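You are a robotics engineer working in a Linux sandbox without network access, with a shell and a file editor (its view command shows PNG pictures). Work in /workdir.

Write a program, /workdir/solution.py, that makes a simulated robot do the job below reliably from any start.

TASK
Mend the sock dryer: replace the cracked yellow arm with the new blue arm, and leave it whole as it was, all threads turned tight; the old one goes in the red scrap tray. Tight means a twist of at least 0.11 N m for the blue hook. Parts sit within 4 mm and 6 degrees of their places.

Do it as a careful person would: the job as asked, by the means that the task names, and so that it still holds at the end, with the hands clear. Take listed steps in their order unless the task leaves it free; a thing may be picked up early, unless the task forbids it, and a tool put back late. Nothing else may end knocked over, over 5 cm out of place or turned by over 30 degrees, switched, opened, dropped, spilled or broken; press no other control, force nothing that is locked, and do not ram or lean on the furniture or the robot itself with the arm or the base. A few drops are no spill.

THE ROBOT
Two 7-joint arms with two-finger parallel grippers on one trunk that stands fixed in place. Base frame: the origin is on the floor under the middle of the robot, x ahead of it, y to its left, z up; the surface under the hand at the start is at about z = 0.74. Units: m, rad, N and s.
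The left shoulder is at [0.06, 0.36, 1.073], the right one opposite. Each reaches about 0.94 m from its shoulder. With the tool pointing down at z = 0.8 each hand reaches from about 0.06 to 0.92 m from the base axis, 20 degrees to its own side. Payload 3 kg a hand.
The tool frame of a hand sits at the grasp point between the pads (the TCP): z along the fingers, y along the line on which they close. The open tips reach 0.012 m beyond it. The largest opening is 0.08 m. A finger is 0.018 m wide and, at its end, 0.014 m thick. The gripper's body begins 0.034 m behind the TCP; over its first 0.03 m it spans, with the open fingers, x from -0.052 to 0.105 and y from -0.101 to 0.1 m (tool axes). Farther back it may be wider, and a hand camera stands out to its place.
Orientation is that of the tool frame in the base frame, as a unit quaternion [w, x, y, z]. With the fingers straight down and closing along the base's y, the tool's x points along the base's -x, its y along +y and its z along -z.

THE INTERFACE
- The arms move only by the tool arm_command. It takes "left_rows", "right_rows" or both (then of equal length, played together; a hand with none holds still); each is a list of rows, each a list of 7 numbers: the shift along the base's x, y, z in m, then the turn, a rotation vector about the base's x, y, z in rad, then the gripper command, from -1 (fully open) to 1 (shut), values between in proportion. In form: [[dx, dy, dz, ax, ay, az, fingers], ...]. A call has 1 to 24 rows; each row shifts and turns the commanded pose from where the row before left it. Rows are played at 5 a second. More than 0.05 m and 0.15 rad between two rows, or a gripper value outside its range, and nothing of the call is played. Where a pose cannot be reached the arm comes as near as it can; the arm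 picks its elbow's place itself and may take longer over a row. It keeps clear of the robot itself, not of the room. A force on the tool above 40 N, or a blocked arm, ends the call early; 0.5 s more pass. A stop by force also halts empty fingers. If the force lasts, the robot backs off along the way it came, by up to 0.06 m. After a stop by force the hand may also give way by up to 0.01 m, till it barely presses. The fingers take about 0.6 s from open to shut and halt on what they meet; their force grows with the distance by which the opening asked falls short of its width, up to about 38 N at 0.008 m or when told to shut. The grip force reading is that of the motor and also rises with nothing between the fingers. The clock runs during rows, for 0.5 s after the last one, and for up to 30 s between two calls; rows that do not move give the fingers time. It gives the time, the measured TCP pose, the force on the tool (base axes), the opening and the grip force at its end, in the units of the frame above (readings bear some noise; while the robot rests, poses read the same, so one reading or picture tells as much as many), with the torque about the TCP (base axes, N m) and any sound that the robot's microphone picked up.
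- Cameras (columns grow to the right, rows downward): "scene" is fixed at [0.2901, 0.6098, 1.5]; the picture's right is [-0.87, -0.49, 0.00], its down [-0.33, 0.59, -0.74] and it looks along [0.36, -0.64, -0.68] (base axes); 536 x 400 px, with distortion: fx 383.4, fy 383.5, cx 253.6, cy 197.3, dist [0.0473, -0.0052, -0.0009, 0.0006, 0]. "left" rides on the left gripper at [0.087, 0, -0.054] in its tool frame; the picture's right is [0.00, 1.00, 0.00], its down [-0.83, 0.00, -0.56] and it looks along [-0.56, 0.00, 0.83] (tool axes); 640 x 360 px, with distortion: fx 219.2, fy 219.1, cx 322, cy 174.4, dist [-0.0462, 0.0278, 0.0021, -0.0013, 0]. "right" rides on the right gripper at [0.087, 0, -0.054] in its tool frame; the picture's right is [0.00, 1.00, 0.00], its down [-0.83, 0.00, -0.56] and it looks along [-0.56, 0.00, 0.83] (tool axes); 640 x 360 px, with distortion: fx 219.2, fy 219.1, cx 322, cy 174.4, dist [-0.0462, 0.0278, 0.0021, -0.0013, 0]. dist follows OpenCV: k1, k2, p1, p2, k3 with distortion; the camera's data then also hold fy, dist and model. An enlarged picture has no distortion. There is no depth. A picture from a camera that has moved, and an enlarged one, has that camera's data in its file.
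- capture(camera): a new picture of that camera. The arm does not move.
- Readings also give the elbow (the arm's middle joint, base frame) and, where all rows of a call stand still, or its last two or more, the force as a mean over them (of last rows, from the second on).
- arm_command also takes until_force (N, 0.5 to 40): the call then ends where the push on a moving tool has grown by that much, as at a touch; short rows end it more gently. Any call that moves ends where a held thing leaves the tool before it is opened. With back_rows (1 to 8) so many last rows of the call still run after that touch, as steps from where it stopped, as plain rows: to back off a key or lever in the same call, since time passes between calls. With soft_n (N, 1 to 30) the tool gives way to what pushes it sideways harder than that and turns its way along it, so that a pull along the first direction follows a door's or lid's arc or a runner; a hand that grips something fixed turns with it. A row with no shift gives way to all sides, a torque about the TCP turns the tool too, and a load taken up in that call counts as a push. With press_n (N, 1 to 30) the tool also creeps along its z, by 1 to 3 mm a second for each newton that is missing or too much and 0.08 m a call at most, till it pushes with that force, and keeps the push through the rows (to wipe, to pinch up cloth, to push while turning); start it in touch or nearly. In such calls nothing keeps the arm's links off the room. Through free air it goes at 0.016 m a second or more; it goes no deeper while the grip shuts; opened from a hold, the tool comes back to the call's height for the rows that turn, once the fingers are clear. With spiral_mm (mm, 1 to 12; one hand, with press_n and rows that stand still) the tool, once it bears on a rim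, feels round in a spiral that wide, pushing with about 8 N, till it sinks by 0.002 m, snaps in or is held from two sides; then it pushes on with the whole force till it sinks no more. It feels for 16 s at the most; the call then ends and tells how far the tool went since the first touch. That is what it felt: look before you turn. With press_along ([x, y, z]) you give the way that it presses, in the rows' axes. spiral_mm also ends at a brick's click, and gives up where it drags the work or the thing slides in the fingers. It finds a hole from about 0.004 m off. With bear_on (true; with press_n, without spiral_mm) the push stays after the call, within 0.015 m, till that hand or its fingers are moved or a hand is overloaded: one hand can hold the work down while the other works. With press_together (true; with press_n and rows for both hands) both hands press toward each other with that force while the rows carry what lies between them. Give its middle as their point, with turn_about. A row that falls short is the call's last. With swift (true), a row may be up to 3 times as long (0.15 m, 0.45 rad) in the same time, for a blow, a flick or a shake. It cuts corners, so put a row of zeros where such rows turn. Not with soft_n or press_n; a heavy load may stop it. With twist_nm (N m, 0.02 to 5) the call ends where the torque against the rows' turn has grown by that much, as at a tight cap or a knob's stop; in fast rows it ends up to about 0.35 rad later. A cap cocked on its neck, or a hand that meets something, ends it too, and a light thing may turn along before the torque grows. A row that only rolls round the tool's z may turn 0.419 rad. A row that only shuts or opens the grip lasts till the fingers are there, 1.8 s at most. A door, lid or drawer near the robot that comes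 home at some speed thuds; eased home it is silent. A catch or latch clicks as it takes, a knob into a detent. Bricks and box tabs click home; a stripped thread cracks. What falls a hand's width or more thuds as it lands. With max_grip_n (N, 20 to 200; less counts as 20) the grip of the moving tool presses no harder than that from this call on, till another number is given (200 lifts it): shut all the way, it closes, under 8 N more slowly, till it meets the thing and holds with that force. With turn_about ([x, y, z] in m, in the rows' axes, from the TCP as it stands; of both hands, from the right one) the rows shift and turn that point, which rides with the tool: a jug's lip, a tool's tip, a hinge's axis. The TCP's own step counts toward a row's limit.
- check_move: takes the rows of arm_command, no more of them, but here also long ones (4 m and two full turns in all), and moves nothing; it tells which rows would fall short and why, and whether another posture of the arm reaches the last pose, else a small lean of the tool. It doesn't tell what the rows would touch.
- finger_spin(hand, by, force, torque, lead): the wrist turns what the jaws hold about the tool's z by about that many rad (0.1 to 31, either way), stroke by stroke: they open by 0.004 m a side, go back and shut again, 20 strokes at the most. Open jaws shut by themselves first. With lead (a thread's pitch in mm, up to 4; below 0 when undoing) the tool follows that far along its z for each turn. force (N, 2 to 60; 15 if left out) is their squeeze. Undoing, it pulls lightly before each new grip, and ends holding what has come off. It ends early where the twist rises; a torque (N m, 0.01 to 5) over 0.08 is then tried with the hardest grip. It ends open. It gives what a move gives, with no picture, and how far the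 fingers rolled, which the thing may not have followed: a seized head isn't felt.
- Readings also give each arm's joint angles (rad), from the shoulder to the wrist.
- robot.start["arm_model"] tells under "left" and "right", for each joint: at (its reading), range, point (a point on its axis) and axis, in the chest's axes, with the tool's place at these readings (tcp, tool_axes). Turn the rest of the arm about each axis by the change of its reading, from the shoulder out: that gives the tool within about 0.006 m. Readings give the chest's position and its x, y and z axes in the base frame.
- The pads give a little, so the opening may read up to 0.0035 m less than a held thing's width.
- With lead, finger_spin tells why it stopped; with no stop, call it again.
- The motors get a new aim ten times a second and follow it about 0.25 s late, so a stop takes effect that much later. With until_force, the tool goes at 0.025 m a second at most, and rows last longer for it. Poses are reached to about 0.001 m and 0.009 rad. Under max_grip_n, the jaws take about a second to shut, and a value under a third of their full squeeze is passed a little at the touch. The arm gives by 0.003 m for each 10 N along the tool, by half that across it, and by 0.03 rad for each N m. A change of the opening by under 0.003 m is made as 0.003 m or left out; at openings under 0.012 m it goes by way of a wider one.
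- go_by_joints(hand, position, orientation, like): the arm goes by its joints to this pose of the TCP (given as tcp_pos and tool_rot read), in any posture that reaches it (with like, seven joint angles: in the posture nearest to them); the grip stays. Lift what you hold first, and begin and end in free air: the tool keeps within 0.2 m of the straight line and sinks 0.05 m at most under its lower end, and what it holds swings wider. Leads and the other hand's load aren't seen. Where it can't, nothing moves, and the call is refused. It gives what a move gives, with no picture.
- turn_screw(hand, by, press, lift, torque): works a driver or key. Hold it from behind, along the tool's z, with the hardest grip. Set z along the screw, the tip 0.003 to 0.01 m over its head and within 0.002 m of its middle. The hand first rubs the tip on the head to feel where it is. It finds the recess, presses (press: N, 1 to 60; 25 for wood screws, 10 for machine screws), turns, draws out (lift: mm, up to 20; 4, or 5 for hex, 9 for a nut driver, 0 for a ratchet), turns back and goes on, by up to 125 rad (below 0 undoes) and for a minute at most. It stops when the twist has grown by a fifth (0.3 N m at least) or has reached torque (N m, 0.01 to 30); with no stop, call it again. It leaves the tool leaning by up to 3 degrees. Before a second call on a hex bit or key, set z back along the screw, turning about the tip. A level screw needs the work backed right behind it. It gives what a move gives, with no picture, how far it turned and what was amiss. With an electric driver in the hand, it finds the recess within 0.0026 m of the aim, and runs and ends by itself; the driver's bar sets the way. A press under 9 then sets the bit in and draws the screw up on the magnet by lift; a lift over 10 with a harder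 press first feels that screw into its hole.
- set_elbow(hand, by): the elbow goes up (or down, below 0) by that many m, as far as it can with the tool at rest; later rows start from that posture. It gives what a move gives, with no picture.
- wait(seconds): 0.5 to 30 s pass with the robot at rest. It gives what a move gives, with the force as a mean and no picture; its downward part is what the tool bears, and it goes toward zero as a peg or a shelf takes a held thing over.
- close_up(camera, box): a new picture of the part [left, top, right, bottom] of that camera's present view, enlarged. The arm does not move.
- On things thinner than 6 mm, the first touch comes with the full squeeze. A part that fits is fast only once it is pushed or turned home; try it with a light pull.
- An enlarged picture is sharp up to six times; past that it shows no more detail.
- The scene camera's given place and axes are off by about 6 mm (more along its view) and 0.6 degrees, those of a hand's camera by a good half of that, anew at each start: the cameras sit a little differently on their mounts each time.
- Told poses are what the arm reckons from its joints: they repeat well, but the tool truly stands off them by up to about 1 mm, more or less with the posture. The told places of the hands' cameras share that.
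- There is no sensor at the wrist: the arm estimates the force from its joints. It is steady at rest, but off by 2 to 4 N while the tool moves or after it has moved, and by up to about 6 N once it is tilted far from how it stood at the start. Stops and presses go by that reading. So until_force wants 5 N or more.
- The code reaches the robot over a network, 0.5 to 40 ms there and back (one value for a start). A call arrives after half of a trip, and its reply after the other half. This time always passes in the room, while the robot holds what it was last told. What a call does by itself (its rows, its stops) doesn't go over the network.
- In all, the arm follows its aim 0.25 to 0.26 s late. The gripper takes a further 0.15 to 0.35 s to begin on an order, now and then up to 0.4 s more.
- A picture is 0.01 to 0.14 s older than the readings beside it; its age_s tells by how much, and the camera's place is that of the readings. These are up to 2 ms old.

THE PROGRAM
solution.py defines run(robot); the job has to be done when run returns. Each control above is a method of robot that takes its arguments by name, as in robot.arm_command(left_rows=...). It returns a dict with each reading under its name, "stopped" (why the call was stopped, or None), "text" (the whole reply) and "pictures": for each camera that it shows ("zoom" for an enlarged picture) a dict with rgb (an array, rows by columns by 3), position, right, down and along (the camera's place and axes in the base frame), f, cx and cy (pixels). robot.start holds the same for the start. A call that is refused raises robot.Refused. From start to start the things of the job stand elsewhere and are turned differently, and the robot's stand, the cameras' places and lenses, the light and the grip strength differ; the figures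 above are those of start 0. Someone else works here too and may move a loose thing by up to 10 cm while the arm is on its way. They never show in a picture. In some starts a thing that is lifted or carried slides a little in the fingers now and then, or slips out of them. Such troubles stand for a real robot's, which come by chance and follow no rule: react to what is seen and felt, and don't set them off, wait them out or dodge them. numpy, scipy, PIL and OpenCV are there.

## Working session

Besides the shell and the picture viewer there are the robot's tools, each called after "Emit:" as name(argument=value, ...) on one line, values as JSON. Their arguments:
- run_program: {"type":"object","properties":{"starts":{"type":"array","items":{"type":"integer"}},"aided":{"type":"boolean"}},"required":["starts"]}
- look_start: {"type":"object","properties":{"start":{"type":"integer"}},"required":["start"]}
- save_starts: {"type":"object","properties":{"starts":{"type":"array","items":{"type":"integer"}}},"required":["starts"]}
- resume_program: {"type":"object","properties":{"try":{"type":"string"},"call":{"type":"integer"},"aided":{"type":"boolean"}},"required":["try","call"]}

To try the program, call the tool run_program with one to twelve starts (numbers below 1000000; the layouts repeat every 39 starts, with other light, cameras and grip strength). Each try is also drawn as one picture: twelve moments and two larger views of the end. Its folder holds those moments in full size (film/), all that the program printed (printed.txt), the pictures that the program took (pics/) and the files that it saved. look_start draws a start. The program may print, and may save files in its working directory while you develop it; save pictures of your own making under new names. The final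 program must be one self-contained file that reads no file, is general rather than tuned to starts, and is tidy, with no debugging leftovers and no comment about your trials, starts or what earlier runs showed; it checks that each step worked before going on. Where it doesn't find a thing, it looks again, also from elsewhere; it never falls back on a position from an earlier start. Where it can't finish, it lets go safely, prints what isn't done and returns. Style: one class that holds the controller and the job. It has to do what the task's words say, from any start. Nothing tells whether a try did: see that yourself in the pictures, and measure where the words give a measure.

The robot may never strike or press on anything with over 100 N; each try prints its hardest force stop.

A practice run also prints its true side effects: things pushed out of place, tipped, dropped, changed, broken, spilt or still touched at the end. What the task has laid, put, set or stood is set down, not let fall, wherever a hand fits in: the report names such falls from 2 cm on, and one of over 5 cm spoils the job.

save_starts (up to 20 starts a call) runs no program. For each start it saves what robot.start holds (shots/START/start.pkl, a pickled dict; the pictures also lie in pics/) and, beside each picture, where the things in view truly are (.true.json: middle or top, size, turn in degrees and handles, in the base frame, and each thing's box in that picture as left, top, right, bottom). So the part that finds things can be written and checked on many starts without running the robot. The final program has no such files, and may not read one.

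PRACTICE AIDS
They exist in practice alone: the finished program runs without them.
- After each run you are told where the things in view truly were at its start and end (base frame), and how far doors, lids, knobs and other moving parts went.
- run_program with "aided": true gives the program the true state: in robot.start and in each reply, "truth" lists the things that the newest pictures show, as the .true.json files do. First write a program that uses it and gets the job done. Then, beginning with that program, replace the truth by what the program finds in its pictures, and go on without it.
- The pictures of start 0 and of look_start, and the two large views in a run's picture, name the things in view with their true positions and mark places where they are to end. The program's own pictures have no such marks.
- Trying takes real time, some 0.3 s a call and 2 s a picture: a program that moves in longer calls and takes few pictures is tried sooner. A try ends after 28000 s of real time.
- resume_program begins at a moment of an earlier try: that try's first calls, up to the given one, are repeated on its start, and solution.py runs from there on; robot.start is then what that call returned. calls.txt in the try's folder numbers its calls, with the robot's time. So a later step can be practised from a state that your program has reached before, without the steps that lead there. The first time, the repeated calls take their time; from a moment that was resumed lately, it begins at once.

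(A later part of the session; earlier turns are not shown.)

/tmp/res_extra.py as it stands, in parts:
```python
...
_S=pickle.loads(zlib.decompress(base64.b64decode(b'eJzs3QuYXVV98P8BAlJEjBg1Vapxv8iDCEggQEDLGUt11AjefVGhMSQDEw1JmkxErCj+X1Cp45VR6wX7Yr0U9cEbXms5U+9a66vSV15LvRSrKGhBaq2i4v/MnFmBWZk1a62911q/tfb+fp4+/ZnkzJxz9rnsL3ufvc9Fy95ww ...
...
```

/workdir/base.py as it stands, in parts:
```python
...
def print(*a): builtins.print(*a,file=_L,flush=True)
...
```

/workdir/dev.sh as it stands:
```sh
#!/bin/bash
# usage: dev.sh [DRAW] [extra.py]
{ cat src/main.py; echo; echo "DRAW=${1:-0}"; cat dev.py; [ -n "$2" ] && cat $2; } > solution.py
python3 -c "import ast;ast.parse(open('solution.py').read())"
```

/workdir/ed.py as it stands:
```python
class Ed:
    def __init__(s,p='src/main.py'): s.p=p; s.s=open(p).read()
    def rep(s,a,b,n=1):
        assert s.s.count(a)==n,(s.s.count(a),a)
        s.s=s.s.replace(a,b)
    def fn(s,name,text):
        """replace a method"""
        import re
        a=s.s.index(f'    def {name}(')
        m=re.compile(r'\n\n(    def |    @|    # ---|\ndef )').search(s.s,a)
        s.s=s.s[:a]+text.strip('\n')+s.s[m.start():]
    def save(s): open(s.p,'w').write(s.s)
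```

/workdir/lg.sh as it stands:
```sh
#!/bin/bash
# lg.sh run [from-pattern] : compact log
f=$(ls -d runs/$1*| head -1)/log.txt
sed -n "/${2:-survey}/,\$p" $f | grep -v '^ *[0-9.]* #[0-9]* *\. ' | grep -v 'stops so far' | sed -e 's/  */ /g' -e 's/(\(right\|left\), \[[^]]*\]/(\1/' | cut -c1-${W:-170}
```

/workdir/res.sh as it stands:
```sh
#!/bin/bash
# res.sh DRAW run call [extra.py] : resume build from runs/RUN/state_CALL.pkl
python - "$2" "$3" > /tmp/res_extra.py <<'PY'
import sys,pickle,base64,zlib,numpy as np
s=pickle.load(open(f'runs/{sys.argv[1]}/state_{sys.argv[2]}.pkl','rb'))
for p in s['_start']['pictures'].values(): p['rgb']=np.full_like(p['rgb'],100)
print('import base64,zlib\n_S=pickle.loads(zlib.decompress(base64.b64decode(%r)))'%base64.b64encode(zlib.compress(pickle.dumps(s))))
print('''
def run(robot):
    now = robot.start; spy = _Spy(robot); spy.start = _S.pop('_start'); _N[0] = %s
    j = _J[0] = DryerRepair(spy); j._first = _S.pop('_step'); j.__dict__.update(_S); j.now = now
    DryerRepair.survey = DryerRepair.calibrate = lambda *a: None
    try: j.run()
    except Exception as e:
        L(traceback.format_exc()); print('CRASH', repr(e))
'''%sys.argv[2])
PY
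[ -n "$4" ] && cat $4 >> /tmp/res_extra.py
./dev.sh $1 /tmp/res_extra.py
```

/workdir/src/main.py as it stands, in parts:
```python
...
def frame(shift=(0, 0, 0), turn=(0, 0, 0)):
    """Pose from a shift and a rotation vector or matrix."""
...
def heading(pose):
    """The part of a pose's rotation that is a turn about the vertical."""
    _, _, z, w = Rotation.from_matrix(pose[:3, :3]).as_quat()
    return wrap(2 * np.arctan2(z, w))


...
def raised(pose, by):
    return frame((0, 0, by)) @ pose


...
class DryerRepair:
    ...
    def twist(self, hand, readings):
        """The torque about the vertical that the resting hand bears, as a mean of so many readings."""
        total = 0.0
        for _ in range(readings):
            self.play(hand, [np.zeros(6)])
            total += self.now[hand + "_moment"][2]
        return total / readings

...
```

```bash
cd /workdir && cat > lp.sh <<'EOF'
#!/bin/bash
# lp.sh run regex : matching log lines
grep -E "$2" runs/$1/log.txt | sed -e 's/  */ /g' -e 's/(\(right\|left\), \[[^]]*\]/(\1/' | cut -c1-${W:-170}
EOF
chmod +x lp.sh; ./lp.sh 050_start20 "plan_stroke|feel|TRUTH hub|choose_grip|! |turn_over|free_place|draw_rake" | head -50
```

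```text
 374.0 #242 TRUTH hub lid [0.742, -0.144, 0.749] 11.0 180
 378.7 #246 < choose_grip() = None 
 378.7 #246 < choose_grip() = (right, ([-11.0 0.0 75.0 | 180.0 0.0 180.0], 0.0080)) 
 378.7 #246 < plan_stroke() = ([712.4 -107.3 743.3 | 105.0 0.0 0.0], [797.3 -192.2 743.3 | 105.0 0.0 0.0], [790.7 -247.1 757.5 | 64.4 0.2 -179.4]) 
 378.7 #246 < plan_stroke() = ([712.4 -107.3 743.3 | 105.0 0.0 0.0], [797.3 -192.2 743.3 | 105.0 0.0 0.0], [790.7 -247.1 757.5 | 64.4 0.2 -179.4]) 
 378.7 #246 < plan_stroke() = None 
 378.7 #246 < plan_stroke() = None 
 410.8 #248 < choose_grip() = (right, ([-11.0 0.0 75.0 | 180.0 0.0 180.0], 0.0080)) 
 423.2 #259 < feel(right) = 0.0007 tcp [521.6 -281.8 815.4 | 58.4 0.2 -0.0] F[1.2, 0.3, -1.1] M[-0.13, 0.22, 0.15] op 0.0296
 429.5 #262 < feel(right, 15) = 0.0005 tcp [521.7 -281.9 860.8 | 58.4 0.2 -0.0] F[0.2, 0.7, -0.9] M[-0.14, -0.06, -0.01] op 0.0076
 429.5 #262 > draw_rake(right, lid)
 429.5 #262 < plan_stroke() = ([712.4 -107.3 743.3 | 105.0 0.0 0.0], [797.3 -192.2 743.3 | 105.0 0.0 0.0], [790.7 -247.1 757.5 | 64.4 0.2 -179.4]) 
 429.5 #262 < plan_stroke() = ([712.4 -107.3 743.3 | 105.0 0.0 0.0], [797.3 -192.2 743.3 | 105.0 0.0 0.0], [790.7 -247.1 757.5 | 64.4 0.2 -179.4]) 
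 459.9 #273 < feel(right, 6) = 0.0032 tcp [715.3 -117.1 822.2 | 105.2 0.1 0.1] F[-0.6, -0.7, 3.9] M[-0.16, 0.21, -0.05] op 0.0076
 467.6 #275 < feel(right, 7) = 0.0019 tcp [798.2 -202.9 822.1 | 104.8 0.1 0.2] F[-1.0, 1.0, 5.1] M[-0.07, 0.02, 0.05] op 0.0076
 473.6 #277 < feel(right, 15) = 0.0026 tcp [797.6 -204.0 909.8 | 104.7 0.4 0.3] F[0.0, -0.6, -0.6] M[-0.21, -0.21, -0.07] op 0.0076
 473.6 #277 < draw_rake = True 
 478.3 #280 TRUTH hub lid [0.82, -0.241, 0.749] -5.0 180
 478.3 #280 < choose_grip() = (right, ([-17.6 -7.3 1.0 | 22.5 34.4 0.0], 0.0770)) 
 478.3 #280 < free_place() = [527.4 -272.3 739.3 | 60.0 0.0 0.0] 
 490.4 #288 < feel(right, 5) = 0.0078 tcp [521.7 -282.2 815.5 | 60.1 -0.3 0.2] F[0.6, -0.3, -0.9] M[-0.27, 0.02, -0.01] op 0.0076
 500.0 #295 < choose_grip() = (right, ([-17.6 -7.3 1.0 | 22.5 34.4 0.0], 0.0770)) 
 514.0 #306 < feel(right) = 0.0012 tcp [811.4 -257.3 756.3 | -115.1 33.9 -0.9] F[-0.7, -0.1, -0.6] M[-0.11, 0.06, 0.09] op 0.08
 518.4 #309 < feel(right, 15) = 0.0008 tcp [812.0 -257.0 771.8 | -115.4 33.9 -1.0] F[-0.9, 0.5, -1.9] M[-0.21, 0.0, -0.02] op 0.0756
 518.4 #310 TRUTH hub lid [0.82, -0.24, 0.764] -5.0 180
 518.4 #310 < free_place() = [537.4 117.7 739.3 | -30.0 0.0 0.0] 
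 532.1 #315 TRUTH hub lid [0.496, 0.143, 0.842] -117.0 97
 540.3 #322 < feel(right, 5) = 0.0057 tcp [499.4 140.0 795.7 | 149.0 -48.1 1.1] F[1.8, 0.0, -0.3] M[-0.01, 0.03, 0.02] op 0.0756
 550.2 #326 < turn_over(right) = None tcp [563.3 104.4 840.5 | 149.1 -48.3 0.8] F[1.0, 0.2, 1.1] M[-0.3, -0.21, 0.09] op 0.08
 557.6 #330 TRUTH hub lid [0.537, 0.116, 0.749] -135.0 0
 562.3 #334 < choose_grip() = (left, ([0.0 0.0 19.5 | 90.0 0.0 180.0], 0.0320)) 
 582.7 #346 < feel(left) = 0.0004 tcp [535.7 113.3 757.7 | -119.7 0.2 -0.4] F[-0.1, 0.3, 0.7] M[-0.07, 0.02, 0.07] op 0.054
 587.5 #349 < feel(left, 15) = 0.0004 tcp [535.9 113.4 773.0 | -119.7 0.2 -0.4] F[0.1, -0.2, 1.5] M[-0.03, 0.04, 0.01] op 0.0311
 596.2 #353 TRUTH hub lid [0.679, -0.052, 0.892] 46.0 1
 597.0 #355 TRUTH hub lid [0.68, -0.05, 0.885] 45.0 0
 602.4 #358 < feel(left, 6) = 0.0041 tcp [681.7 -47.4 838.7 | 60.0 0.3 -0.3] F[1.6, -1.2, 3.0] M[0.07, 0.15, 0.15] op 0.0311
 613.1 #364 TRUTH hub lid [0.68, -0.05, 0.83] 45.0 0
 615.3 #367 < choose_grip() = (right, ([-11.0 0.0 75.0 | 180.0 0.0 180.0], 0.0080)) 
 627.1 #377 < feel(right) = 0.0009 tcp [520.8 -281.5 814.6 | 59.7 0.0 0.2] F[0.7, 0.1, 0.7] M[-0.17, 0.02, 0.12] op 0.0302
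 633.3 #380 < feel(right, 15) = 0.0009 tcp [521.1 -281.5 860.5 | 59.7 0.0 0.2] F[0.5, -0.3, -0.4] M[-0.04, -0.1, -0.03] op 0.008
 646.0 #391 < feel(right, 6) = 0.0029 tcp [683.5 -61.3 918.4 | 110.2 0.2 0.5] F[-0.3, 0.4, 0.5] M[-0.09, -0.02, 0.1] op 0.0078
```

```bash
cd /workdir && ./res.sh 0 047_start35 230
```

```text
(no output)
```

Emit:
resume_program(try="047_start35", call=230, aided=true)

```text
start 35: the program ran to its end; ended at 780 s after 232 calls; force stops 0; side effects: none; picture: runs/051_start35/film.png
truly, at the start (base frame, m): blue arm middle [0.78, -0.045, 0.785], turned -90.0 degrees; blue arm middle [0.862, 0.003, 0.785], turned -30.0 degrees; blue arm middle [0.862, 0.097, 0.785], turned 30.0 degrees; blue arm middle [0.78, 0.144, 0.785], turned 90.0 degrees; blue arm middle [0.773, -0.28, 0.797], turned 0.0 degrees; blue arm middle [0.698, 0.003, 0.785], turned -150.0 degrees; hub lid middle [0.78, 0.05, 0.83], turned -90.0 degrees; blue hook middle [0.78, 0.05, 0.882], turned -90.0 degrees; cracked yellow arm middle [0.698, 0.097, 0.785], turned 150.0 degrees; scrap tray top [0.78, 0.39, 0.744], turned -90.0 degrees
truly, at the end (base frame, m): blue arm middle [0.78, -0.045, 0.785], turned -90.0 degrees; blue arm middle [0.862, 0.003, 0.785], turned -30.0 degrees; blue arm middle [0.862, 0.097, 0.785], turned 30.0 degrees; blue arm middle [0.78, 0.144, 0.785], turned 90.0 degrees; blue arm middle [0.698, 0.098, 0.785], turned 150.0 degrees; blue arm middle [0.698, 0.003, 0.785], turned -150.0 degrees; hub lid middle [0.78, 0.051, 0.83], turned -107.0 degrees; blue hook middle [0.78, 0.05, 0.882], turned -90.0 degrees; cracked yellow arm middle [0.772, 0.356, 0.749], turned 174.0 degrees; scrap tray top [0.78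, 0.39, 0.744], turned -90.0 degrees
The dryer is mended and the old arm is in the tray.
```

```bash
cd /workdir && ./lp.sh 051_start35 "plan_stroke|TRUTH hub|choose_grip|! |turn_over|free_place|closed|STOP.*limit" | head -40; cat > /tmp/x32.py <<'EOF'
_S['pose']['tray'] = frame((*_S['pose']['tray'][:2, 3], _S['table']), (0, 0, heading(_S['pose']['tray'])))
_S['pose']['old arm'] = raised(_S['pose']['old arm'], 0.004)
EOF
./res.sh 0 047_start32 330 /tmp/x32.py
```

```text
 393.3 #239 < choose_grip() = None 
 393.3 #239 < choose_grip() = (left, ([11.0 0.0 75.0 | -0.0 0.0 180.0], 0.0080)) 
 393.3 #239 < plan_stroke() = ([747.0 -6.0 743.5 | 30.0 0.0 0.0], [705.7 -105.8 743.5 | 30.0 0.0 0.0], [668.8 -145.6 757.7 | -86.6 0.7 179.7]) 
 393.3 #239 < plan_stroke() = ([747.0 -6.0 743.5 | 30.0 0.0 0.0], [706.8 -103.0 743.5 | 30.0 0.0 0.0], [670.6 -143.8 757.7 | -86.8 0.7 179.7]) 
 414.9 #241 < choose_grip() = (left, ([11.0 0.0 75.0 | -0.0 0.0 180.0], 0.0080)) 
 427.5 #250 closed 0.008
 430.8 #251 < plan_stroke() = ([747.0 -6.0 743.5 | -150.0 0.0 0.0], [706.8 -103.0 743.5 | -150.0 0.0 0.0], [670.6 -143.8 757.7 | -86.8 0.7 179.7]) 
 473.8 #271 < choose_grip() = (left, ([3.7 18.6 1.0 | -101.3 34.4 0.0], 0.0770)) 
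 473.8 #271 < free_place() = [612.0 249.0 739.5 | 120.0 0.0 0.0] 
 500.1 #290 < choose_grip() = (left, ([3.7 18.6 1.0 | -101.3 34.4 0.0], 0.0770)) 
 515.0 #300 closed 0.0755
 516.8 #302 TRUTH hub lid [0.668, -0.139, 0.764] 98.0 180
 516.8 #302 < free_place() = [612.0 -111.0 739.5 | 30.0 0.0 0.0] 
 522.4 #305 TRUTH hub lid [0.569, -0.136, 0.838] 118.0 98
 539.3 #316 < turn_over(left) = None tcp [633.4 -95.2 842.0 | -152.9 -47.7 3.4] F[-0.4, -0.3, -1.0] M[0.04, -0.15, -0.05] op 0.08
 546.3 #320 TRUTH hub lid [0.618, -0.112, 0.749] 134.0 0
 551.2 #324 < choose_grip() = (left, ([0.0 0.0 19.5 | 90.0 0.0 180.0], 0.0320)) 
 569.5 #333 closed 0.0314
 578.2 #338 TRUTH hub lid [0.779, 0.048, 0.891] -106.0 1
 579.1 #340 TRUTH hub lid [0.78, 0.049, 0.883] -106.0 0
 595.5 #353 TRUTH hub lid [0.78, 0.051, 0.83] -107.0 0
 598.0 #356 < choose_grip() = (left, ([11.0 0.0 75.0 | -0.0 0.0 180.0], 0.0080)) 
 610.2 #364 closed 0.0077
 643.4 #389 closed 0.008
 657.2 #395 closed 0.0077
 671.3 #401 closed 0.008
 685.4 #407 closed 0.0077
 698.9 #413 closed 0.008
 713.0 #419 closed 0.0077
 727.2 #425 closed 0.008
 744.8 #433 closed 0.0077
```

Emit:
resume_program(try="047_start32", call=330, aided=true)

```text
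start 32: the program ran to its end; ended at 942 s after 257 calls; force stops 0; side effects: none; picture: runs/052_start32/film.png
truly, at the start (base frame, m): blue arm middle [0.68, -0.145, 0.785], turned -90.0 degrees; blue arm middle [0.762, -0.097, 0.785], turned -30.0 degrees; blue arm middle [0.762, -0.003, 0.785], turned 30.0 degrees; blue arm middle [0.68, 0.044, 0.785], turned 90.0 degrees; blue arm middle [0.673, -0.38, 0.797], turned 0.0 degrees; blue arm middle [0.598, -0.097, 0.785], turned -150.0 degrees; hub lid middle [0.68, -0.05, 0.83], turned -90.0 degrees; blue hook middle [0.68, -0.05, 0.882], turned -90.0 degrees; cracked yellow arm middle [0.598, -0.003, 0.785], turned 150.0 degrees; scrap tray top [0.68, 0.29, 0.744], turned -90.0 degrees; red scrap tray middle [0.68, 0.29, 0.755], turned -90.0 degrees
truly, at the end (base frame, m): blue arm middle [0.68, -0.145, 0.785], turned -90.0 degrees; blue arm middle [0.762, -0.097, 0.785], turned -30.0 degrees; blue arm middle [0.762, -0.003, 0.785], turned 30.0 degrees; blue arm middle [0.68, 0.044, 0.785], turned 90.0 degrees; blue arm middle [0.598, -0.003, 0.785], turned 150.0 degrees; blue arm middle [0.598, -0.097, 0.785], turned -150.0 degrees; hub lid middle [0.68, -0.05, 0.83], turned -100.0 degrees; blue hook middle [0.68, -0.05, 0.882], turned -94.0 degrees; cracked yellow arm middle [0.677, 0.291, 0.749], turned -1.0 degrees; scrap tray top [0.672, 0.291, 0.744], turned -89.0 degrees
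The dryer is mended and the old arm is in the tray.
```

```bash
cd /workdir && ./lp.sh 052_start32 "plan_stroke|TRUTH blue hook|choose_grip|! |hand_over|free_place|STOP.*limit" | head -40
```

```text
 533.1 #334 TRUTH blue hook [0.651, -0.189, 0.75] 171.0 100
 537.8 #338 < choose_grip() = None 
 537.8 #338 < choose_grip() = (left, ([144.0 -7.0 -55.0 | 90.0 90.0 0.0], 0.0120)) 
 537.8 #338 < plan_stroke() = ([503.8 -207.0 812.8 | 0.0 0.0 0.0], [370.8 -262.2 812.8 | 0.0 0.0 0.0], [576.9 -227.4 757.6 | -58.2 0.0 100.0]) 
 537.8 #338 < plan_stroke() = ([503.8 -207.0 812.8 | 0.0 0.0 0.0], [370.8 -262.2 812.8 | 0.0 0.0 0.0], [576.9 -227.4 757.6 | -58.2 0.0 100.0]) 
 556.1 #341 < choose_grip() = (left, ([144.0 -7.0 -55.0 | 90.0 90.0 0.0], 0.0120)) 
 572.1 #352 > hand_over(left, f)
 594.9 #373 < hand_over = True 
 598.6 #374 < plan_stroke() = ([503.8 -207.0 812.8 | 0.0 0.0 0.0], [370.8 -262.2 812.8 | 0.0 0.0 0.0], [576.9 -227.4 757.6 | -58.2 0.0 100.0]) 
 643.7 #396 TRUTH blue hook [0.541, -0.251, 0.75] 128.0 99
 643.7 #396 < choose_grip() = (left, ([0.0 0.0 9.0 | -90.0 90.0 0.0], 0.0300)) 
 643.7 #396 > hand_over(right, f)
 643.7 #397 < hand_over = False 
 643.7 #397 < free_place() = [502.8 128.0 739.8 | -30.0 0.0 0.0] 
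 677.4 #413 < choose_grip() = (left, ([6.0 7.0 -27.0 | -90.0 90.0 0.0], 0.0120)) 
 718.1 #441 < choose_grip() = (left, ([0.0 4.0 9.0 | -90.0 90.0 0.0], 0.0300)) 
 737.3 #453 > hand_over(left, f)
 737.3 #454 TRUTH blue hook [0.542, -0.252, 0.765] 127.0 99
 745.5 #460 TRUTH blue hook [0.551, 0.024, 0.977] 180.0 45
 748.1 #464 TRUTH blue hook [0.551, 0.024, 0.976] 180.0 45
 751.0 #469 TRUTH blue hook [0.55, 0.023, 0.976] 180.0 45
 764.6 #481 < hand_over = True 
 774.7 #486 TRUTH blue hook [0.68, -0.051, 0.925] -71.0 1
 775.4 #488 TRUTH blue hook [0.681, -0.051, 0.919] -70.0 0
 938.8 #585 TRUTH blue hook [0.68, -0.05, 0.882] -94.0 0
```

```bash
cd /workdir && cat > /tmp/e.py <<'EOF'
from ed import Ed
e=Ed()
e.rep('''                self.tight = twist - self.twist(hand, 4) > (0.11 if pried else 0.25)
''','''                twist -= self.twist(hand, 4)
                self.tight = twist > (0.11 if pried else 0.25)
                print(f"The hook bore a twist of {twist:.2f} N m.")
''')
e.save()
EOF
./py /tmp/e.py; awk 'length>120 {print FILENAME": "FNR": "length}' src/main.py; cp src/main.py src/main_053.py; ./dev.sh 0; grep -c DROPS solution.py
```

```text
0
```

Emit:
run_program(starts=[104,105,106,107,108,109,110,111,112,113,114,115], aided=false)

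```text
start 104: the program ran to its end; ended at 630 s after 432 calls; force stops 0; side effects: none; picture: runs/053_start104/film.png
truly, at the start (base frame, m): blue arm middle [0.68, -0.145, 0.785], turned -90.0 degrees; blue arm middle [0.762, -0.097, 0.785], turned -30.0 degrees; blue arm middle [0.762, -0.003, 0.785], turned 30.0 degrees; blue arm middle [0.68, 0.044, 0.785], turned 90.0 degrees; blue arm middle [0.673, -0.38, 0.797], turned 0.0 degrees; blue arm middle [0.598, -0.097, 0.785], turned -150.0 degrees; hub lid middle [0.68, -0.05, 0.83], turned -90.0 degrees; blue hook middle [0.68, -0.05, 0.882], turned -90.0 degrees; cracked yellow arm middle [0.598, -0.003, 0.785], turned 150.0 degrees; scrap tray top [0.68, 0.29, 0.744], turned -90.0 degrees
truly, at the end (base frame, m): blue arm middle [0.68, -0.145, 0.785], turned -90.0 degrees; blue arm middle [0.762, -0.098, 0.785], turned -30.0 degrees; blue arm middle [0.762, -0.003, 0.785], turned 30.0 degrees; blue arm middle [0.68, 0.044, 0.785], turned 90.0 degrees; blue arm middle [0.598, -0.002, 0.785], turned 150.0 degrees; blue arm middle [0.598, -0.098, 0.785], turned -150.0 degrees; hub lid middle [0.679, -0.051, 0.83], turned -92.0 degrees; blue hook middle [0.68, -0.05, 0.882], turned -92.0 degrees; cracked yellow arm middle [0.674, 0.257, 0.749], turned 178.0 degrees; scrap tray top [0.68, 0.29, 0.744], turned -90.0 degrees
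The hook bore a twist of 0.46 N m.
The dryer is mended and the old arm is in the tray.

start 105: the program ran to its end; ended at 570 s after 355 calls; force stops 0; side effects: none; picture: runs/053_start105/film.png
truly, at the start (base frame, m): blue arm middle [0.68, -0.245, 0.785], turned -90.0 degrees; blue arm middle [0.762, -0.197, 0.785], turned -30.0 degrees; blue arm middle [0.762, -0.103, 0.785], turned 30.0 degrees; blue arm middle [0.68, -0.055, 0.785], turned 90.0 degrees; blue arm middle [0.673, -0.48, 0.797], turned 0.0 degrees; blue arm middle [0.598, -0.197, 0.785], turned -150.0 degrees; hub lid middle [0.68, -0.15, 0.83], turned -90.0 degrees; blue hook middle [0.68, -0.15, 0.882], turned -90.0 degrees; cracked yellow arm middle [0.598, -0.103, 0.785], turned 150.0 degrees; scrap tray top [0.68, 0.19, 0.744], turned -90.0 degrees
truly, at the end (base frame, m): blue arm middle [0.68, -0.245, 0.785], turned -90.0 degrees; blue arm middle [0.762, -0.197, 0.785], turned -30.0 degrees; blue arm middle [0.762, -0.103, 0.785], turned 30.0 degrees; blue arm middle [0.68, -0.055, 0.785], turned 90.0 degrees; blue arm middle [0.598, -0.102, 0.785], turned 150.0 degrees; blue arm middle [0.598, -0.197, 0.785], turned -150.0 degrees; hub lid middle [0.68, -0.15, 0.83], turned -90.0 degrees; blue hook middle [0.68, -0.15, 0.882], turned -91.0 degrees; cracked yellow arm middle [0.682, 0.159, 0.749], turned 179.0 degrees; scrap tray top [0.68, 0.19, 0.744], turned -90.0 degrees
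The hook bore a twist of 0.66 N m.
The dryer is mended and the old arm is in the tray.

start 106: the program ran to its end; ended at 588 s after 364 calls; force stops 0; side effects: none; picture: runs/053_start106/film.png
truly, at the start (base frame, m): blue arm middle [0.68, -0.045, 0.785], turned -90.0 degrees; blue arm middle [0.762, 0.003, 0.785], turned -30.0 degrees; blue arm middle [0.762, 0.097, 0.785], turned 30.0 degrees; blue arm middle [0.68, 0.144, 0.785], turned 90.0 degrees; blue arm middle [0.673, -0.28, 0.797], turned 0.0 degrees; blue arm middle [0.598, 0.003, 0.785], turned -150.0 degrees; hub lid middle [0.68, 0.05, 0.83], turned -90.0 degrees; blue hook middle [0.68, 0.05, 0.882], turned -90.0 degrees; cracked yellow arm middle [0.598, 0.097, 0.785], turned 150.0 degrees; scrap tray top [0.68, 0.39, 0.744], turned -90.0 degrees
truly, at the end (base frame, m): blue arm middle [0.68, -0.045, 0.785], turned -90.0 degrees; blue arm middle [0.762, 0.003, 0.785], turned -30.0 degrees; blue arm middle [0.762, 0.097, 0.785], turned 30.0 degrees; blue arm middle [0.68, 0.144, 0.785], turned 90.0 degrees; blue arm middle [0.598, 0.097, 0.785], turned 150.0 degrees; blue arm middle [0.598, 0.003, 0.785], turned -150.0 degrees; hub lid middle [0.681, 0.049, 0.83], turned -89.0 degrees; blue hook middle [0.68, 0.05, 0.882], turned -89.0 degrees; cracked yellow arm middle [0.671, 0.355, 0.749], turned 179.0 degrees; scrap tray top [0.68, 0.39, 0.744], turned -90.0 degrees
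Trouble: the lid is not where it was.
The hook bore a twist of 0.51 N m.
The dryer is mended and the old arm is in the tray.

start 107: the program ran to its end; ended at 657 s after 411 calls; force stops 1, the hardest at 40 N; side effects: none; picture: runs/053_start107/film.png
truly, at the start (base frame, m): blue arm middle [0.68, -0.145, 0.785], turned -90.0 degrees; blue arm middle [0.762, -0.097, 0.785], turned -30.0 degrees; blue arm middle [0.762, -0.003, 0.785], turned 30.0 degrees; blue arm middle [0.68, 0.045, 0.785], turned 90.0 degrees; blue arm middle [0.673, -0.38, 0.797], turned 0.0 degrees; blue arm middle [0.598, -0.097, 0.785], turned -150.0 degrees; hub lid middle [0.68, -0.05, 0.83], turned -90.0 degrees; blue hook middle [0.68, -0.05, 0.882], turned -90.0 degrees; cracked yellow arm middle [0.598, -0.003, 0.785], turned 150.0 degrees; scrap tray top [0.68, 0.29, 0.744], turned -90.0 degrees; red scrap tray middle [0.68, 0.29, 0.755], turned -90.0 degrees
truly, at the end (base frame, m): blue arm middle [0.68, -0.145, 0.785], turned -90.0 degrees; blue arm middle [0.762, -0.097, 0.785], turned -30.0 degrees; blue arm middle [0.762, -0.003, 0.785], turned 30.0 degrees; blue arm middle [0.68, 0.045, 0.785], turned 90.0 degrees; blue arm middle [0.598, -0.002, 0.785], turned 150.0 degrees; blue arm middle [0.598, -0.097, 0.785], turned -150.0 degrees; hub lid middle [0.68, -0.051, 0.83], turned -91.0 degrees; blue hook middle [0.68, -0.05, 0.882], turned -92.0 degrees; cracked yellow arm middle [0.675, 0.292, 0.749], turned 179.0 degrees; scrap tray top [0.68, 0.29, 0.744], turned -90.0 degrees
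Trouble: the old arm slipped out of the left hand.
Trouble: the old arm slipped out of the left hand.
The hook bore a twist of 0.40 N m.
The dryer is mended and the old arm is in the tray.

start 108: the program ran to its end; ended at 786 s after 541 calls; force stops 0; side effects: none; picture: runs/053_start108/film.png
truly, at the start (base frame, m): blue arm middle [0.68, -0.145, 0.785], turned -90.0 degrees; blue arm middle [0.762, -0.097, 0.785], turned -30.0 degrees; blue arm middle [0.762, -0.003, 0.785], turned 30.0 degrees; blue arm middle [0.68, 0.044, 0.785], turned 90.0 degrees; blue arm middle [0.673, -0.38, 0.797], turned 0.0 degrees; blue arm middle [0.598, -0.097, 0.785], turned -150.0 degrees; hub lid middle [0.68, -0.05, 0.83], turned -90.0 degrees; blue hook middle [0.68, -0.05, 0.882], turned -90.0 degrees; cracked yellow arm middle [0.598, -0.003, 0.785], turned 150.0 degrees; scrap tray top [0.68, 0.29, 0.744], turned -90.0 degrees
truly, at the end (base frame, m): blue arm middle [0.68, -0.145, 0.785], turned -90.0 degrees; blue arm middle [0.762, -0.097, 0.785], turned -30.0 degrees; blue arm middle [0.762, -0.003, 0.785], turned 30.0 degrees; blue arm middle [0.68, 0.044, 0.785], turned 90.0 degrees; blue arm middle [0.598, -0.002, 0.785], turned 150.0 degrees; blue arm middle [0.598, -0.097, 0.785], turned -150.0 degrees; hub lid middle [0.679, -0.05, 0.83], turned -96.0 degrees; blue hook middle [0.68, -0.05, 0.882], turned -88.0 degrees; cracked yellow arm middle [0.674, 0.259, 0.749], turned 178.0 degrees; scrap tray top [0.68, 0.29, 0.744], turned -90.0 degrees
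Trouble: the hook slipped out of the right hand.
Trouble: the new arm did not go into its seat.
Trouble: the new arm's tenon missed its slot.
Trouble: the new arm is not where it was.
The hook bore a twist of 0.48 N m.
The dryer is mended and the old arm is in the tray.

start 109: the program ran to its end; ended at 578 s after 375 calls; force stops 0; side effects: none; picture: runs/053_start109/film.png
truly, at the start (base frame, m): blue arm middle [0.68, -0.045, 0.785], turned -90.0 degrees; blue arm middle [0.762, 0.003, 0.785], turned -30.0 degrees; blue arm middle [0.762, 0.097, 0.785], turned 30.0 degrees; blue arm middle [0.68, 0.144, 0.785], turned 90.0 degrees; blue arm middle [0.673, -0.28, 0.797], turned 0.0 degrees; blue arm middle [0.598, 0.003, 0.785], turned -150.0 degrees; hub lid middle [0.68, 0.05, 0.83], turned -90.0 degrees; blue hook middle [0.68, 0.05, 0.882], turned -90.0 degrees; cracked yellow arm middle [0.598, 0.097, 0.785], turned 150.0 degrees; scrap tray top [0.68, 0.39, 0.744], turned -90.0 degrees
truly, at the end (base frame, m): blue arm middle [0.68, -0.045, 0.785], turned -90.0 degrees; blue arm middle [0.762, 0.003, 0.785], turned -30.0 degrees; blue arm middle [0.762, 0.097, 0.785], turned 30.0 degrees; blue arm middle [0.68, 0.144, 0.785], turned 90.0 degrees; blue arm middle [0.598, 0.098, 0.785], turned 150.0 degrees; blue arm middle [0.598, 0.003, 0.785], turned -150.0 degrees; hub lid middle [0.681, 0.049, 0.83], turned -90.0 degrees; blue hook middle [0.68, 0.05, 0.882], turned -92.0 degrees; cracked yellow arm middle [0.674, 0.362, 0.749], turned 176.0 degrees; scrap tray top [0.68, 0.389, 0.744], turned -90.0 degrees
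The hook bore a twist of 0.46 N m.
The dryer is mended and the old arm is in the tray.

start 110: the program ran to its end; ended at 839 s after 513 calls; force stops 0; side effects: none; picture: runs/053_start110/film.png
truly, at the start (base frame, m): blue arm middle [0.68, -0.145, 0.785], turned -90.0 degrees; blue arm middle [0.762, -0.097, 0.785], turned -30.0 degrees; blue arm middle [0.762, -0.003, 0.785], turned 30.0 degrees; blue arm middle [0.68, 0.044, 0.785], turned 90.0 degrees; blue arm middle [0.673, -0.38, 0.797], turned 0.0 degrees; blue arm middle [0.598, -0.097, 0.785], turned -150.0 degrees; hub lid middle [0.68, -0.05, 0.83], turned -90.0 degrees; blue hook middle [0.68, -0.05, 0.882], turned -90.0 degrees; cracked yellow arm middle [0.598, -0.003, 0.785], turned 150.0 degrees; scrap tray top [0.68, 0.29, 0.744], turned -90.0 degrees; red scrap tray middle [0.68, 0.29, 0.755], turned -90.0 degrees
truly, at the end (base frame, m): blue arm middle [0.68, -0.145, 0.785], turned -90.0 degrees; blue arm middle [0.762, -0.097, 0.785], turned -30.0 degrees; blue arm middle [0.762, -0.003, 0.785], turned 30.0 degrees; blue arm middle [0.68, 0.044, 0.785], turned 90.0 degrees; blue arm middle [0.598, -0.003, 0.785], turned 150.0 degrees; blue arm middle [0.598, -0.097, 0.785], turned -150.0 degrees; hub lid middle [0.681, -0.05, 0.83], turned -77.0 degrees; blue hook middle [0.68, -0.05, 0.882], turned -91.0 degrees; cracked yellow arm middle [0.674, 0.26, 0.749], turned 177.0 degrees; scrap tray top [0.68, 0.289, 0.744], turned -90.0 degrees
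Trouble: the fingers missed the lid.
Trouble: the lid slipped out of the left hand.
Trouble: the hook slipped out of the right hand.
The hook bore a twist of 0.48 N m.
The dryer is mended and the old arm is in the tray.

start 111: the program ran to its end; ended at 670 s after 419 calls; force stops 0; side effects: none; picture: runs/053_start111/film.png
truly, at the start (base frame, m): blue arm middle [0.68, -0.095, 0.785], turned -90.0 degrees; blue arm middle [0.762, -0.047, 0.785], turned -30.0 degrees; blue arm middle [0.762, 0.047, 0.785], turned 30.0 degrees; blue arm middle [0.68, 0.094, 0.785], turned 90.0 degrees; blue arm middle [0.673, -0.33, 0.797], turned 0.0 degrees; blue arm middle [0.598, -0.047, 0.785], turned -150.0 degrees; hub lid middle [0.68, 0.0, 0.83], turned -90.0 degrees; blue hook middle [0.68, 0.0, 0.882], turned -90.0 degrees; cracked yellow arm middle [0.598, 0.047, 0.785], turned 150.0 degrees; scrap tray top [0.68, 0.34, 0.744], turned -90.0 degrees
truly, at the end (base frame, m): blue arm middle [0.68, -0.095, 0.785], turned -90.0 degrees; blue arm middle [0.762, -0.047, 0.785], turned -30.0 degrees; blue arm middle [0.762, 0.047, 0.785], turned 30.0 degrees; blue arm middle [0.68, 0.094, 0.785], turned 90.0 degrees; blue arm middle [0.598, 0.047, 0.785], turned 150.0 degrees; blue arm middle [0.598, -0.047, 0.785], turned -150.0 degrees; hub lid middle [0.681, -0.001, 0.83], turned -92.0 degrees; blue hook middle [0.68, 0.0, 0.882], turned -93.0 degrees; cracked yellow arm middle [0.67, 0.309, 0.749], turned 179.0 degrees; scrap tray top [0.68, 0.34, 0.744], turned -90.0 degrees
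Trouble: the hook slipped out of the right hand.
The hook bore a twist of 0.49 N m.
The dryer is mended and the old arm is in the tray.

start 112: the program ran to its end; ended at 584 s after 365 calls; force stops 0; side effects: none; picture: runs/053_start112/film.png
truly, at the start (base frame, m): blue arm middle [0.78, -0.195, 0.785], turned -90.0 degrees; blue arm middle [0.862, -0.147, 0.785], turned -30.0 degrees; blue arm middle [0.862, -0.053, 0.785], turned 30.0 degrees; blue arm middle [0.78, -0.006, 0.785], turned 90.0 degrees; blue arm middle [0.773, -0.43, 0.797], turned 0.0 degrees; blue arm middle [0.698, -0.147, 0.785], turned -150.0 degrees; hub lid middle [0.78, -0.1, 0.83], turned -90.0 degrees; blue hook middle [0.78, -0.1, 0.882], turned -90.0 degrees; cracked yellow arm middle [0.698, -0.053, 0.785], turned 150.0 degrees; scrap tray top [0.78, 0.24, 0.744], turned -90.0 degrees; red scrap tray middle [0.78, 0.24, 0.755], turned -90.0 degrees
truly, at the end (base frame, m): blue arm middle [0.78, -0.195, 0.785], turned -90.0 degrees; blue arm middle [0.862, -0.147, 0.785], turned -30.0 degrees; blue arm middle [0.862, -0.053, 0.785], turned 30.0 degrees; blue arm middle [0.78, -0.006, 0.785], turned 90.0 degrees; blue arm middle [0.698, -0.052, 0.785], turned 150.0 degrees; blue arm middle [0.698, -0.147, 0.785], turned -150.0 degrees; hub lid middle [0.78, -0.1, 0.83], turned -87.0 degrees; blue hook middle [0.78, -0.1, 0.882], turned -89.0 degrees; cracked yellow arm middle [0.776, 0.204, 0.749], turned 179.0 degrees; scrap tray top [0.78, 0.24, 0.744], turned -90.0 degrees
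The hook bore a twist of 0.38 N m.
The dryer is mended and the old arm is in the tray.

start 113: the program ran to its end; ended at 609 s after 388 calls; force stops 0; side effects: none; picture: runs/053_start113/film.png
truly, at the start (base frame, m): blue arm middle [0.78, -0.045, 0.785], turned -90.0 degrees; blue arm middle [0.862, 0.003, 0.785], turned -30.0 degrees; blue arm middle [0.862, 0.097, 0.785], turned 30.0 degrees; blue arm middle [0.78, 0.145, 0.785], turned 90.0 degrees; blue arm middle [0.773, -0.28, 0.797], turned 0.0 degrees; blue arm middle [0.698, 0.003, 0.785], turned -150.0 degrees; hub lid middle [0.78, 0.05, 0.83], turned -90.0 degrees; blue hook middle [0.78, 0.05, 0.882], turned -90.0 degrees; cracked yellow arm middle [0.698, 0.097, 0.785], turned 150.0 degrees; scrap tray top [0.78, 0.39, 0.744], turned -90.0 degrees; red scrap tray middle [0.78, 0.39, 0.755], turned -90.0 degrees
truly, at the end (base frame, m): blue arm middle [0.78, -0.045, 0.785], turned -90.0 degrees; blue arm middle [0.862, 0.003, 0.785], turned -30.0 degrees; blue arm middle [0.862, 0.097, 0.785], turned 30.0 degrees; blue arm middle [0.78, 0.145, 0.785], turned 90.0 degrees; blue arm middle [0.698, 0.098, 0.785], turned 150.0 degrees; blue arm middle [0.698, 0.003, 0.785], turned -150.0 degrees; hub lid middle [0.779, 0.051, 0.83], turned -98.0 degrees; blue hook middle [0.78, 0.05, 0.882], turned -93.0 degrees; cracked yellow arm middle [0.778, 0.36, 0.749], turned 180.0 degrees; scrap tray top [0.78, 0.39, 0.744], turned -90.0 degrees
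Trouble: the hook slipped out of the left hand.
The hook bore a twist of 0.46 N m.
The dryer is mended and the old arm is in the tray.

start 114: the program ran to its end; ended at 595 s after 375 calls; force stops 0; side effects: none; picture: runs/053_start114/film.png
truly, at the start (base frame, m): blue arm middle [0.68, -0.195, 0.785], turned -90.0 degrees; blue arm middle [0.762, -0.147, 0.785], turned -30.0 degrees; blue arm middle [0.762, -0.053, 0.785], turned 30.0 degrees; blue arm middle [0.68, -0.006, 0.785], turned 90.0 degrees; blue arm middle [0.673, -0.43, 0.797], turned 0.0 degrees; blue arm middle [0.598, -0.147, 0.785], turned -150.0 degrees; hub lid middle [0.68, -0.1, 0.83], turned -90.0 degrees; blue hook middle [0.68, -0.1, 0.882], turned -90.0 degrees; cracked yellow arm middle [0.598, -0.053, 0.785], turned 150.0 degrees; scrap tray top [0.68, 0.24, 0.744], turned -90.0 degrees; red scrap tray middle [0.68, 0.24, 0.755], turned -90.0 degrees
truly, at the end (base frame, m): blue arm middle [0.68, -0.195, 0.785], turned -90.0 degrees; blue arm middle [0.762, -0.147, 0.785], turned -30.0 degrees; blue arm middle [0.762, -0.053, 0.785], turned 30.0 degrees; blue arm middle [0.68, -0.006, 0.785], turned 90.0 degrees; blue arm middle [0.598, -0.052, 0.785], turned 150.0 degrees; blue arm middle [0.598, -0.148, 0.785], turned -150.0 degrees; hub lid middle [0.68, -0.1, 0.83], turned -90.0 degrees; blue hook middle [0.68, -0.1, 0.882], turned -93.0 degrees; cracked yellow arm middle [0.677, 0.211, 0.749], turned 178.0 degrees; scrap tray top [0.68, 0.239, 0.744], turned -90.0 degrees
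The hook bore a twist of 0.49 N m.
The dryer is mended and the old arm is in the tray.

start 115: the program ran to its end; ended at 585 s after 371 calls; force stops 0; side effects: none; picture: runs/053_start115/film.png
truly, at the start (base frame, m): blue arm middle [0.68, -0.145, 0.785], turned -90.0 degrees; blue arm middle [0.762, -0.097, 0.785], turned -30.0 degrees; blue arm middle [0.762, -0.003, 0.785], turned 30.0 degrees; blue arm middle [0.68, 0.044, 0.785], turned 90.0 degrees; blue arm middle [0.673, -0.38, 0.797], turned 0.0 degrees; blue arm middle [0.598, -0.097, 0.785], turned -150.0 degrees; hub lid middle [0.68, -0.05, 0.83], turned -90.0 degrees; blue hook middle [0.68, -0.05, 0.882], turned -90.0 degrees; cracked yellow arm middle [0.598, -0.003, 0.785], turned 150.0 degrees; scrap tray top [0.68, 0.29, 0.744], turned -90.0 degrees; red scrap tray middle [0.68, 0.29, 0.755], turned -90.0 degrees
truly, at the end (base frame, m): blue arm middle [0.68, -0.145, 0.785], turned -90.0 degrees; blue arm middle [0.762, -0.097, 0.785], turned -30.0 degrees; blue arm middle [0.762, -0.003, 0.785], turned 30.0 degrees; blue arm middle [0.68, 0.044, 0.785], turned 90.0 degrees; blue arm middle [0.598, -0.003, 0.785], turned 150.0 degrees; blue arm middle [0.598, -0.097, 0.785], turned -150.0 degrees; hub lid middle [0.681, -0.051, 0.83], turned -90.0 degrees; blue hook middle [0.68, -0.05, 0.882], turned -92.0 degrees; cracked yellow arm middle [0.675, 0.254, 0.749], turned 177.0 degrees; scrap tray top [0.68, 0.29, 0.744], turned -90.0 degrees
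The hook bore a twist of 0.55 N m.
The dryer is mended and the old arm is in the tray.
```

```bash
cd /workdir; for s in 107 110 111 113; do echo "== $s"; grep -n -B4 -A0 -E "! (line_up|put_aside|put_down|pick_up|fetch|scrap|take_off|hover|let_down|screw_on|unscrew).*|limit at 40" runs/053_start$s/log.txt | sed -e 's/  */ /g' | awk '!/! (fetch|take_off|fit_)/' | cut -c1-170 | head -24; done
```

```text
== 107
20- 56.6 #46 closed 0.0077
21- 56.6 #46 < regrip(right, -3.1416) = None tcp [690.4 -54.2 914.5 | -18.8 -0.1 0.4] F[-3.0, -2.1, -0.6] M[0.21, -0.26, 0.02] op 0.0077
22- 61.7 #47 < turn_hook(right, 3.1352, 0.1400) = None tcp [670.8 -47.3 914.7 | 160.9 -0.2 0.0] F[0.0, 1.6, -1.6] M[-0.51, 0.16, 0.17] op 0.0077
23- 63.5 #49 < is_fast(right) = True tcp [670.8 -47.3 914.7 | 160.8 -0.2 0.0] F[0.4, 3.0, -1.6] M[-0.49, 0.23, 0.18] op 0.0077
24: 70.8 #54 STOP stopped in row 1 (right hand): the force on the tool passed its limit at 40 N (the reading
--
100- 255.9 #162 closed 0.0099
101- 259.2 #163 < feel(left, [566.6 15.7 856.6 | 149.9 1.7 179.8], 15) = 0.0006 tcp [566.1 15.9 856.3 | -30.1 -1.7 0.3] F[0.9, -1.4, -1.2] M[0.1, -0.03, 0.06] op 0.0099
102- 259.2 #163 < fetch = left 
103- 259.2 #164 STOP stopped in row 6 (left hand): the held thing left the tool; the commanded pose is now the 
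104: 260.6 #164 ! scrap RuntimeError('the old arm slipped out of the left hand')
--
120- 303.4 #191 closed 0.0103
121- 306.7 #192 < feel(left, [628.7 -20.5 866.9 | -29.7 -1.9 -168.2], 15) = 0.0007 tcp [629.4 -20.5 866.9 | 150.2 2.1 -12.2] F[1.4, 0.3, -1.6] M[-0.04, -0.1, -0.01] op 0.
122- 306.7 #192 < fetch = left 
123- 312.1 #194 STOP stopped in row 14 (left hand): the held thing left the tool; the commanded pose is now the
124: 315.2 #194 ! scrap RuntimeError('the old arm slipped out of the left hand')
== 110
159- 364.5 #234 < examine() = ([528.9 125.6 740.2 | 119.9 -0.1 0.2], 0.7869) 
160- 366.1 #236 < settle(left, [529.1 125.6 789.7 | 97.4 0.0 -179.8]) = None tcp [529.1 125.7 789.6 | -82.6 0.2 -0.2] F[0.5, 1.4, -0.3] M[-0.26, 0.2, 0.0] op 0.054
161- 368.6 #237 < feel(left, [529.0 125.6 759.7 | 97.4 0.0 -179.8]) = 0.0005 tcp [529.3 125.3 760.0 | -82.6 0.2 -0.2] F[-1.1, 1.3, 1.4] M[-0.17, -0.02, 0.06] op 0.054
162- 371.9 #239 closed 0.0
163: 375.2 #241 ! pick_up RuntimeError('the fingers missed the lid')
--
178- 399.9 #256 < fetch = left 
179- 399.9 #256 > line_up(left, [0.0 0.0 0.0 | 0.0 0.0 0.0], 0.0430)
180- 399.9 #257 STOP stopped in row 14 (left hand): the held thing left the tool; the commanded pose is now the
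181- 399.9 #257 TEXT ['heard: thud']
182: 403.2 #257 ! line_up RuntimeError('the lid slipped out of the left hand')
--
268- 585.6 #359 < feel(right, [521.0 -278.1 859.6 | -120.3 0.1 -179.9], 15) = 0.0008 tcp [520.3 -277.9 860.0 | 59.7 -0.1 -0.1] F[0.5, -1.4, 1.1] M[0.35, 0.23, -0.13] op 0
269- 585.6 #359 < fetch = right 
270- 585.6 #359 > line_up(right, [0.0 0.0 23.0 | -39.8 0.0 0.0], 0.0200)
271- 585.6 #360 STOP stopped in row 11 (right hand): the held thing left the tool; the commanded pose is now th
272: 588.2 #360 ! line_up RuntimeError('the hook slipped out of the right hand')
== 111
52- 176.4 #107 < feel(right, [690.1 -2.8 941.1 | -15.1 -0.0 179.8], 15) = 0.0005 tcp [690.0 -3.0 941.6 | 164.9 0.0 0.2] F[0.3, -0.1, 0.9] M[0.04, -0.03, 0.09] op 0.0068
53- 176.4 #107 > put_aside(right, right)
54- 176.4 #107 < free_place() = [528.0 -220.2 739.3 | 60.0 0.0 0.0] 
55- 176.4 #108 STOP stopped in row 18 (right hand): the held thing left the tool; the commanded pose is now th
56: 180.9 #108 ! put_aside RuntimeError('the hook slipped out of the right hand')
== 113
56- 186.5 #107 grip change(tool frame) [0.0 -0.3 0.5 | -0.2 -0.2 -0.1] now [608.1 247.5 798.9 | 120.4 0.1 -0.3]
57- 186.5 #108 > put_down(left, [608.3 248.1 739.0 | 120.0 0.0 0.0])
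58- 190.5 #111 STOP stopped in row 7 (left hand): the force on the tool changed by as much as was asked; the c
59- 192.4 #111 ! feel RuntimeError('the hook slipped out of the left hand')
60: 192.4 #111 ! put_down RuntimeError('the hook slipped out of the left hand')
61: 192.4 #111 ! put_aside RuntimeError('the hook slipped out of the left hand')
```

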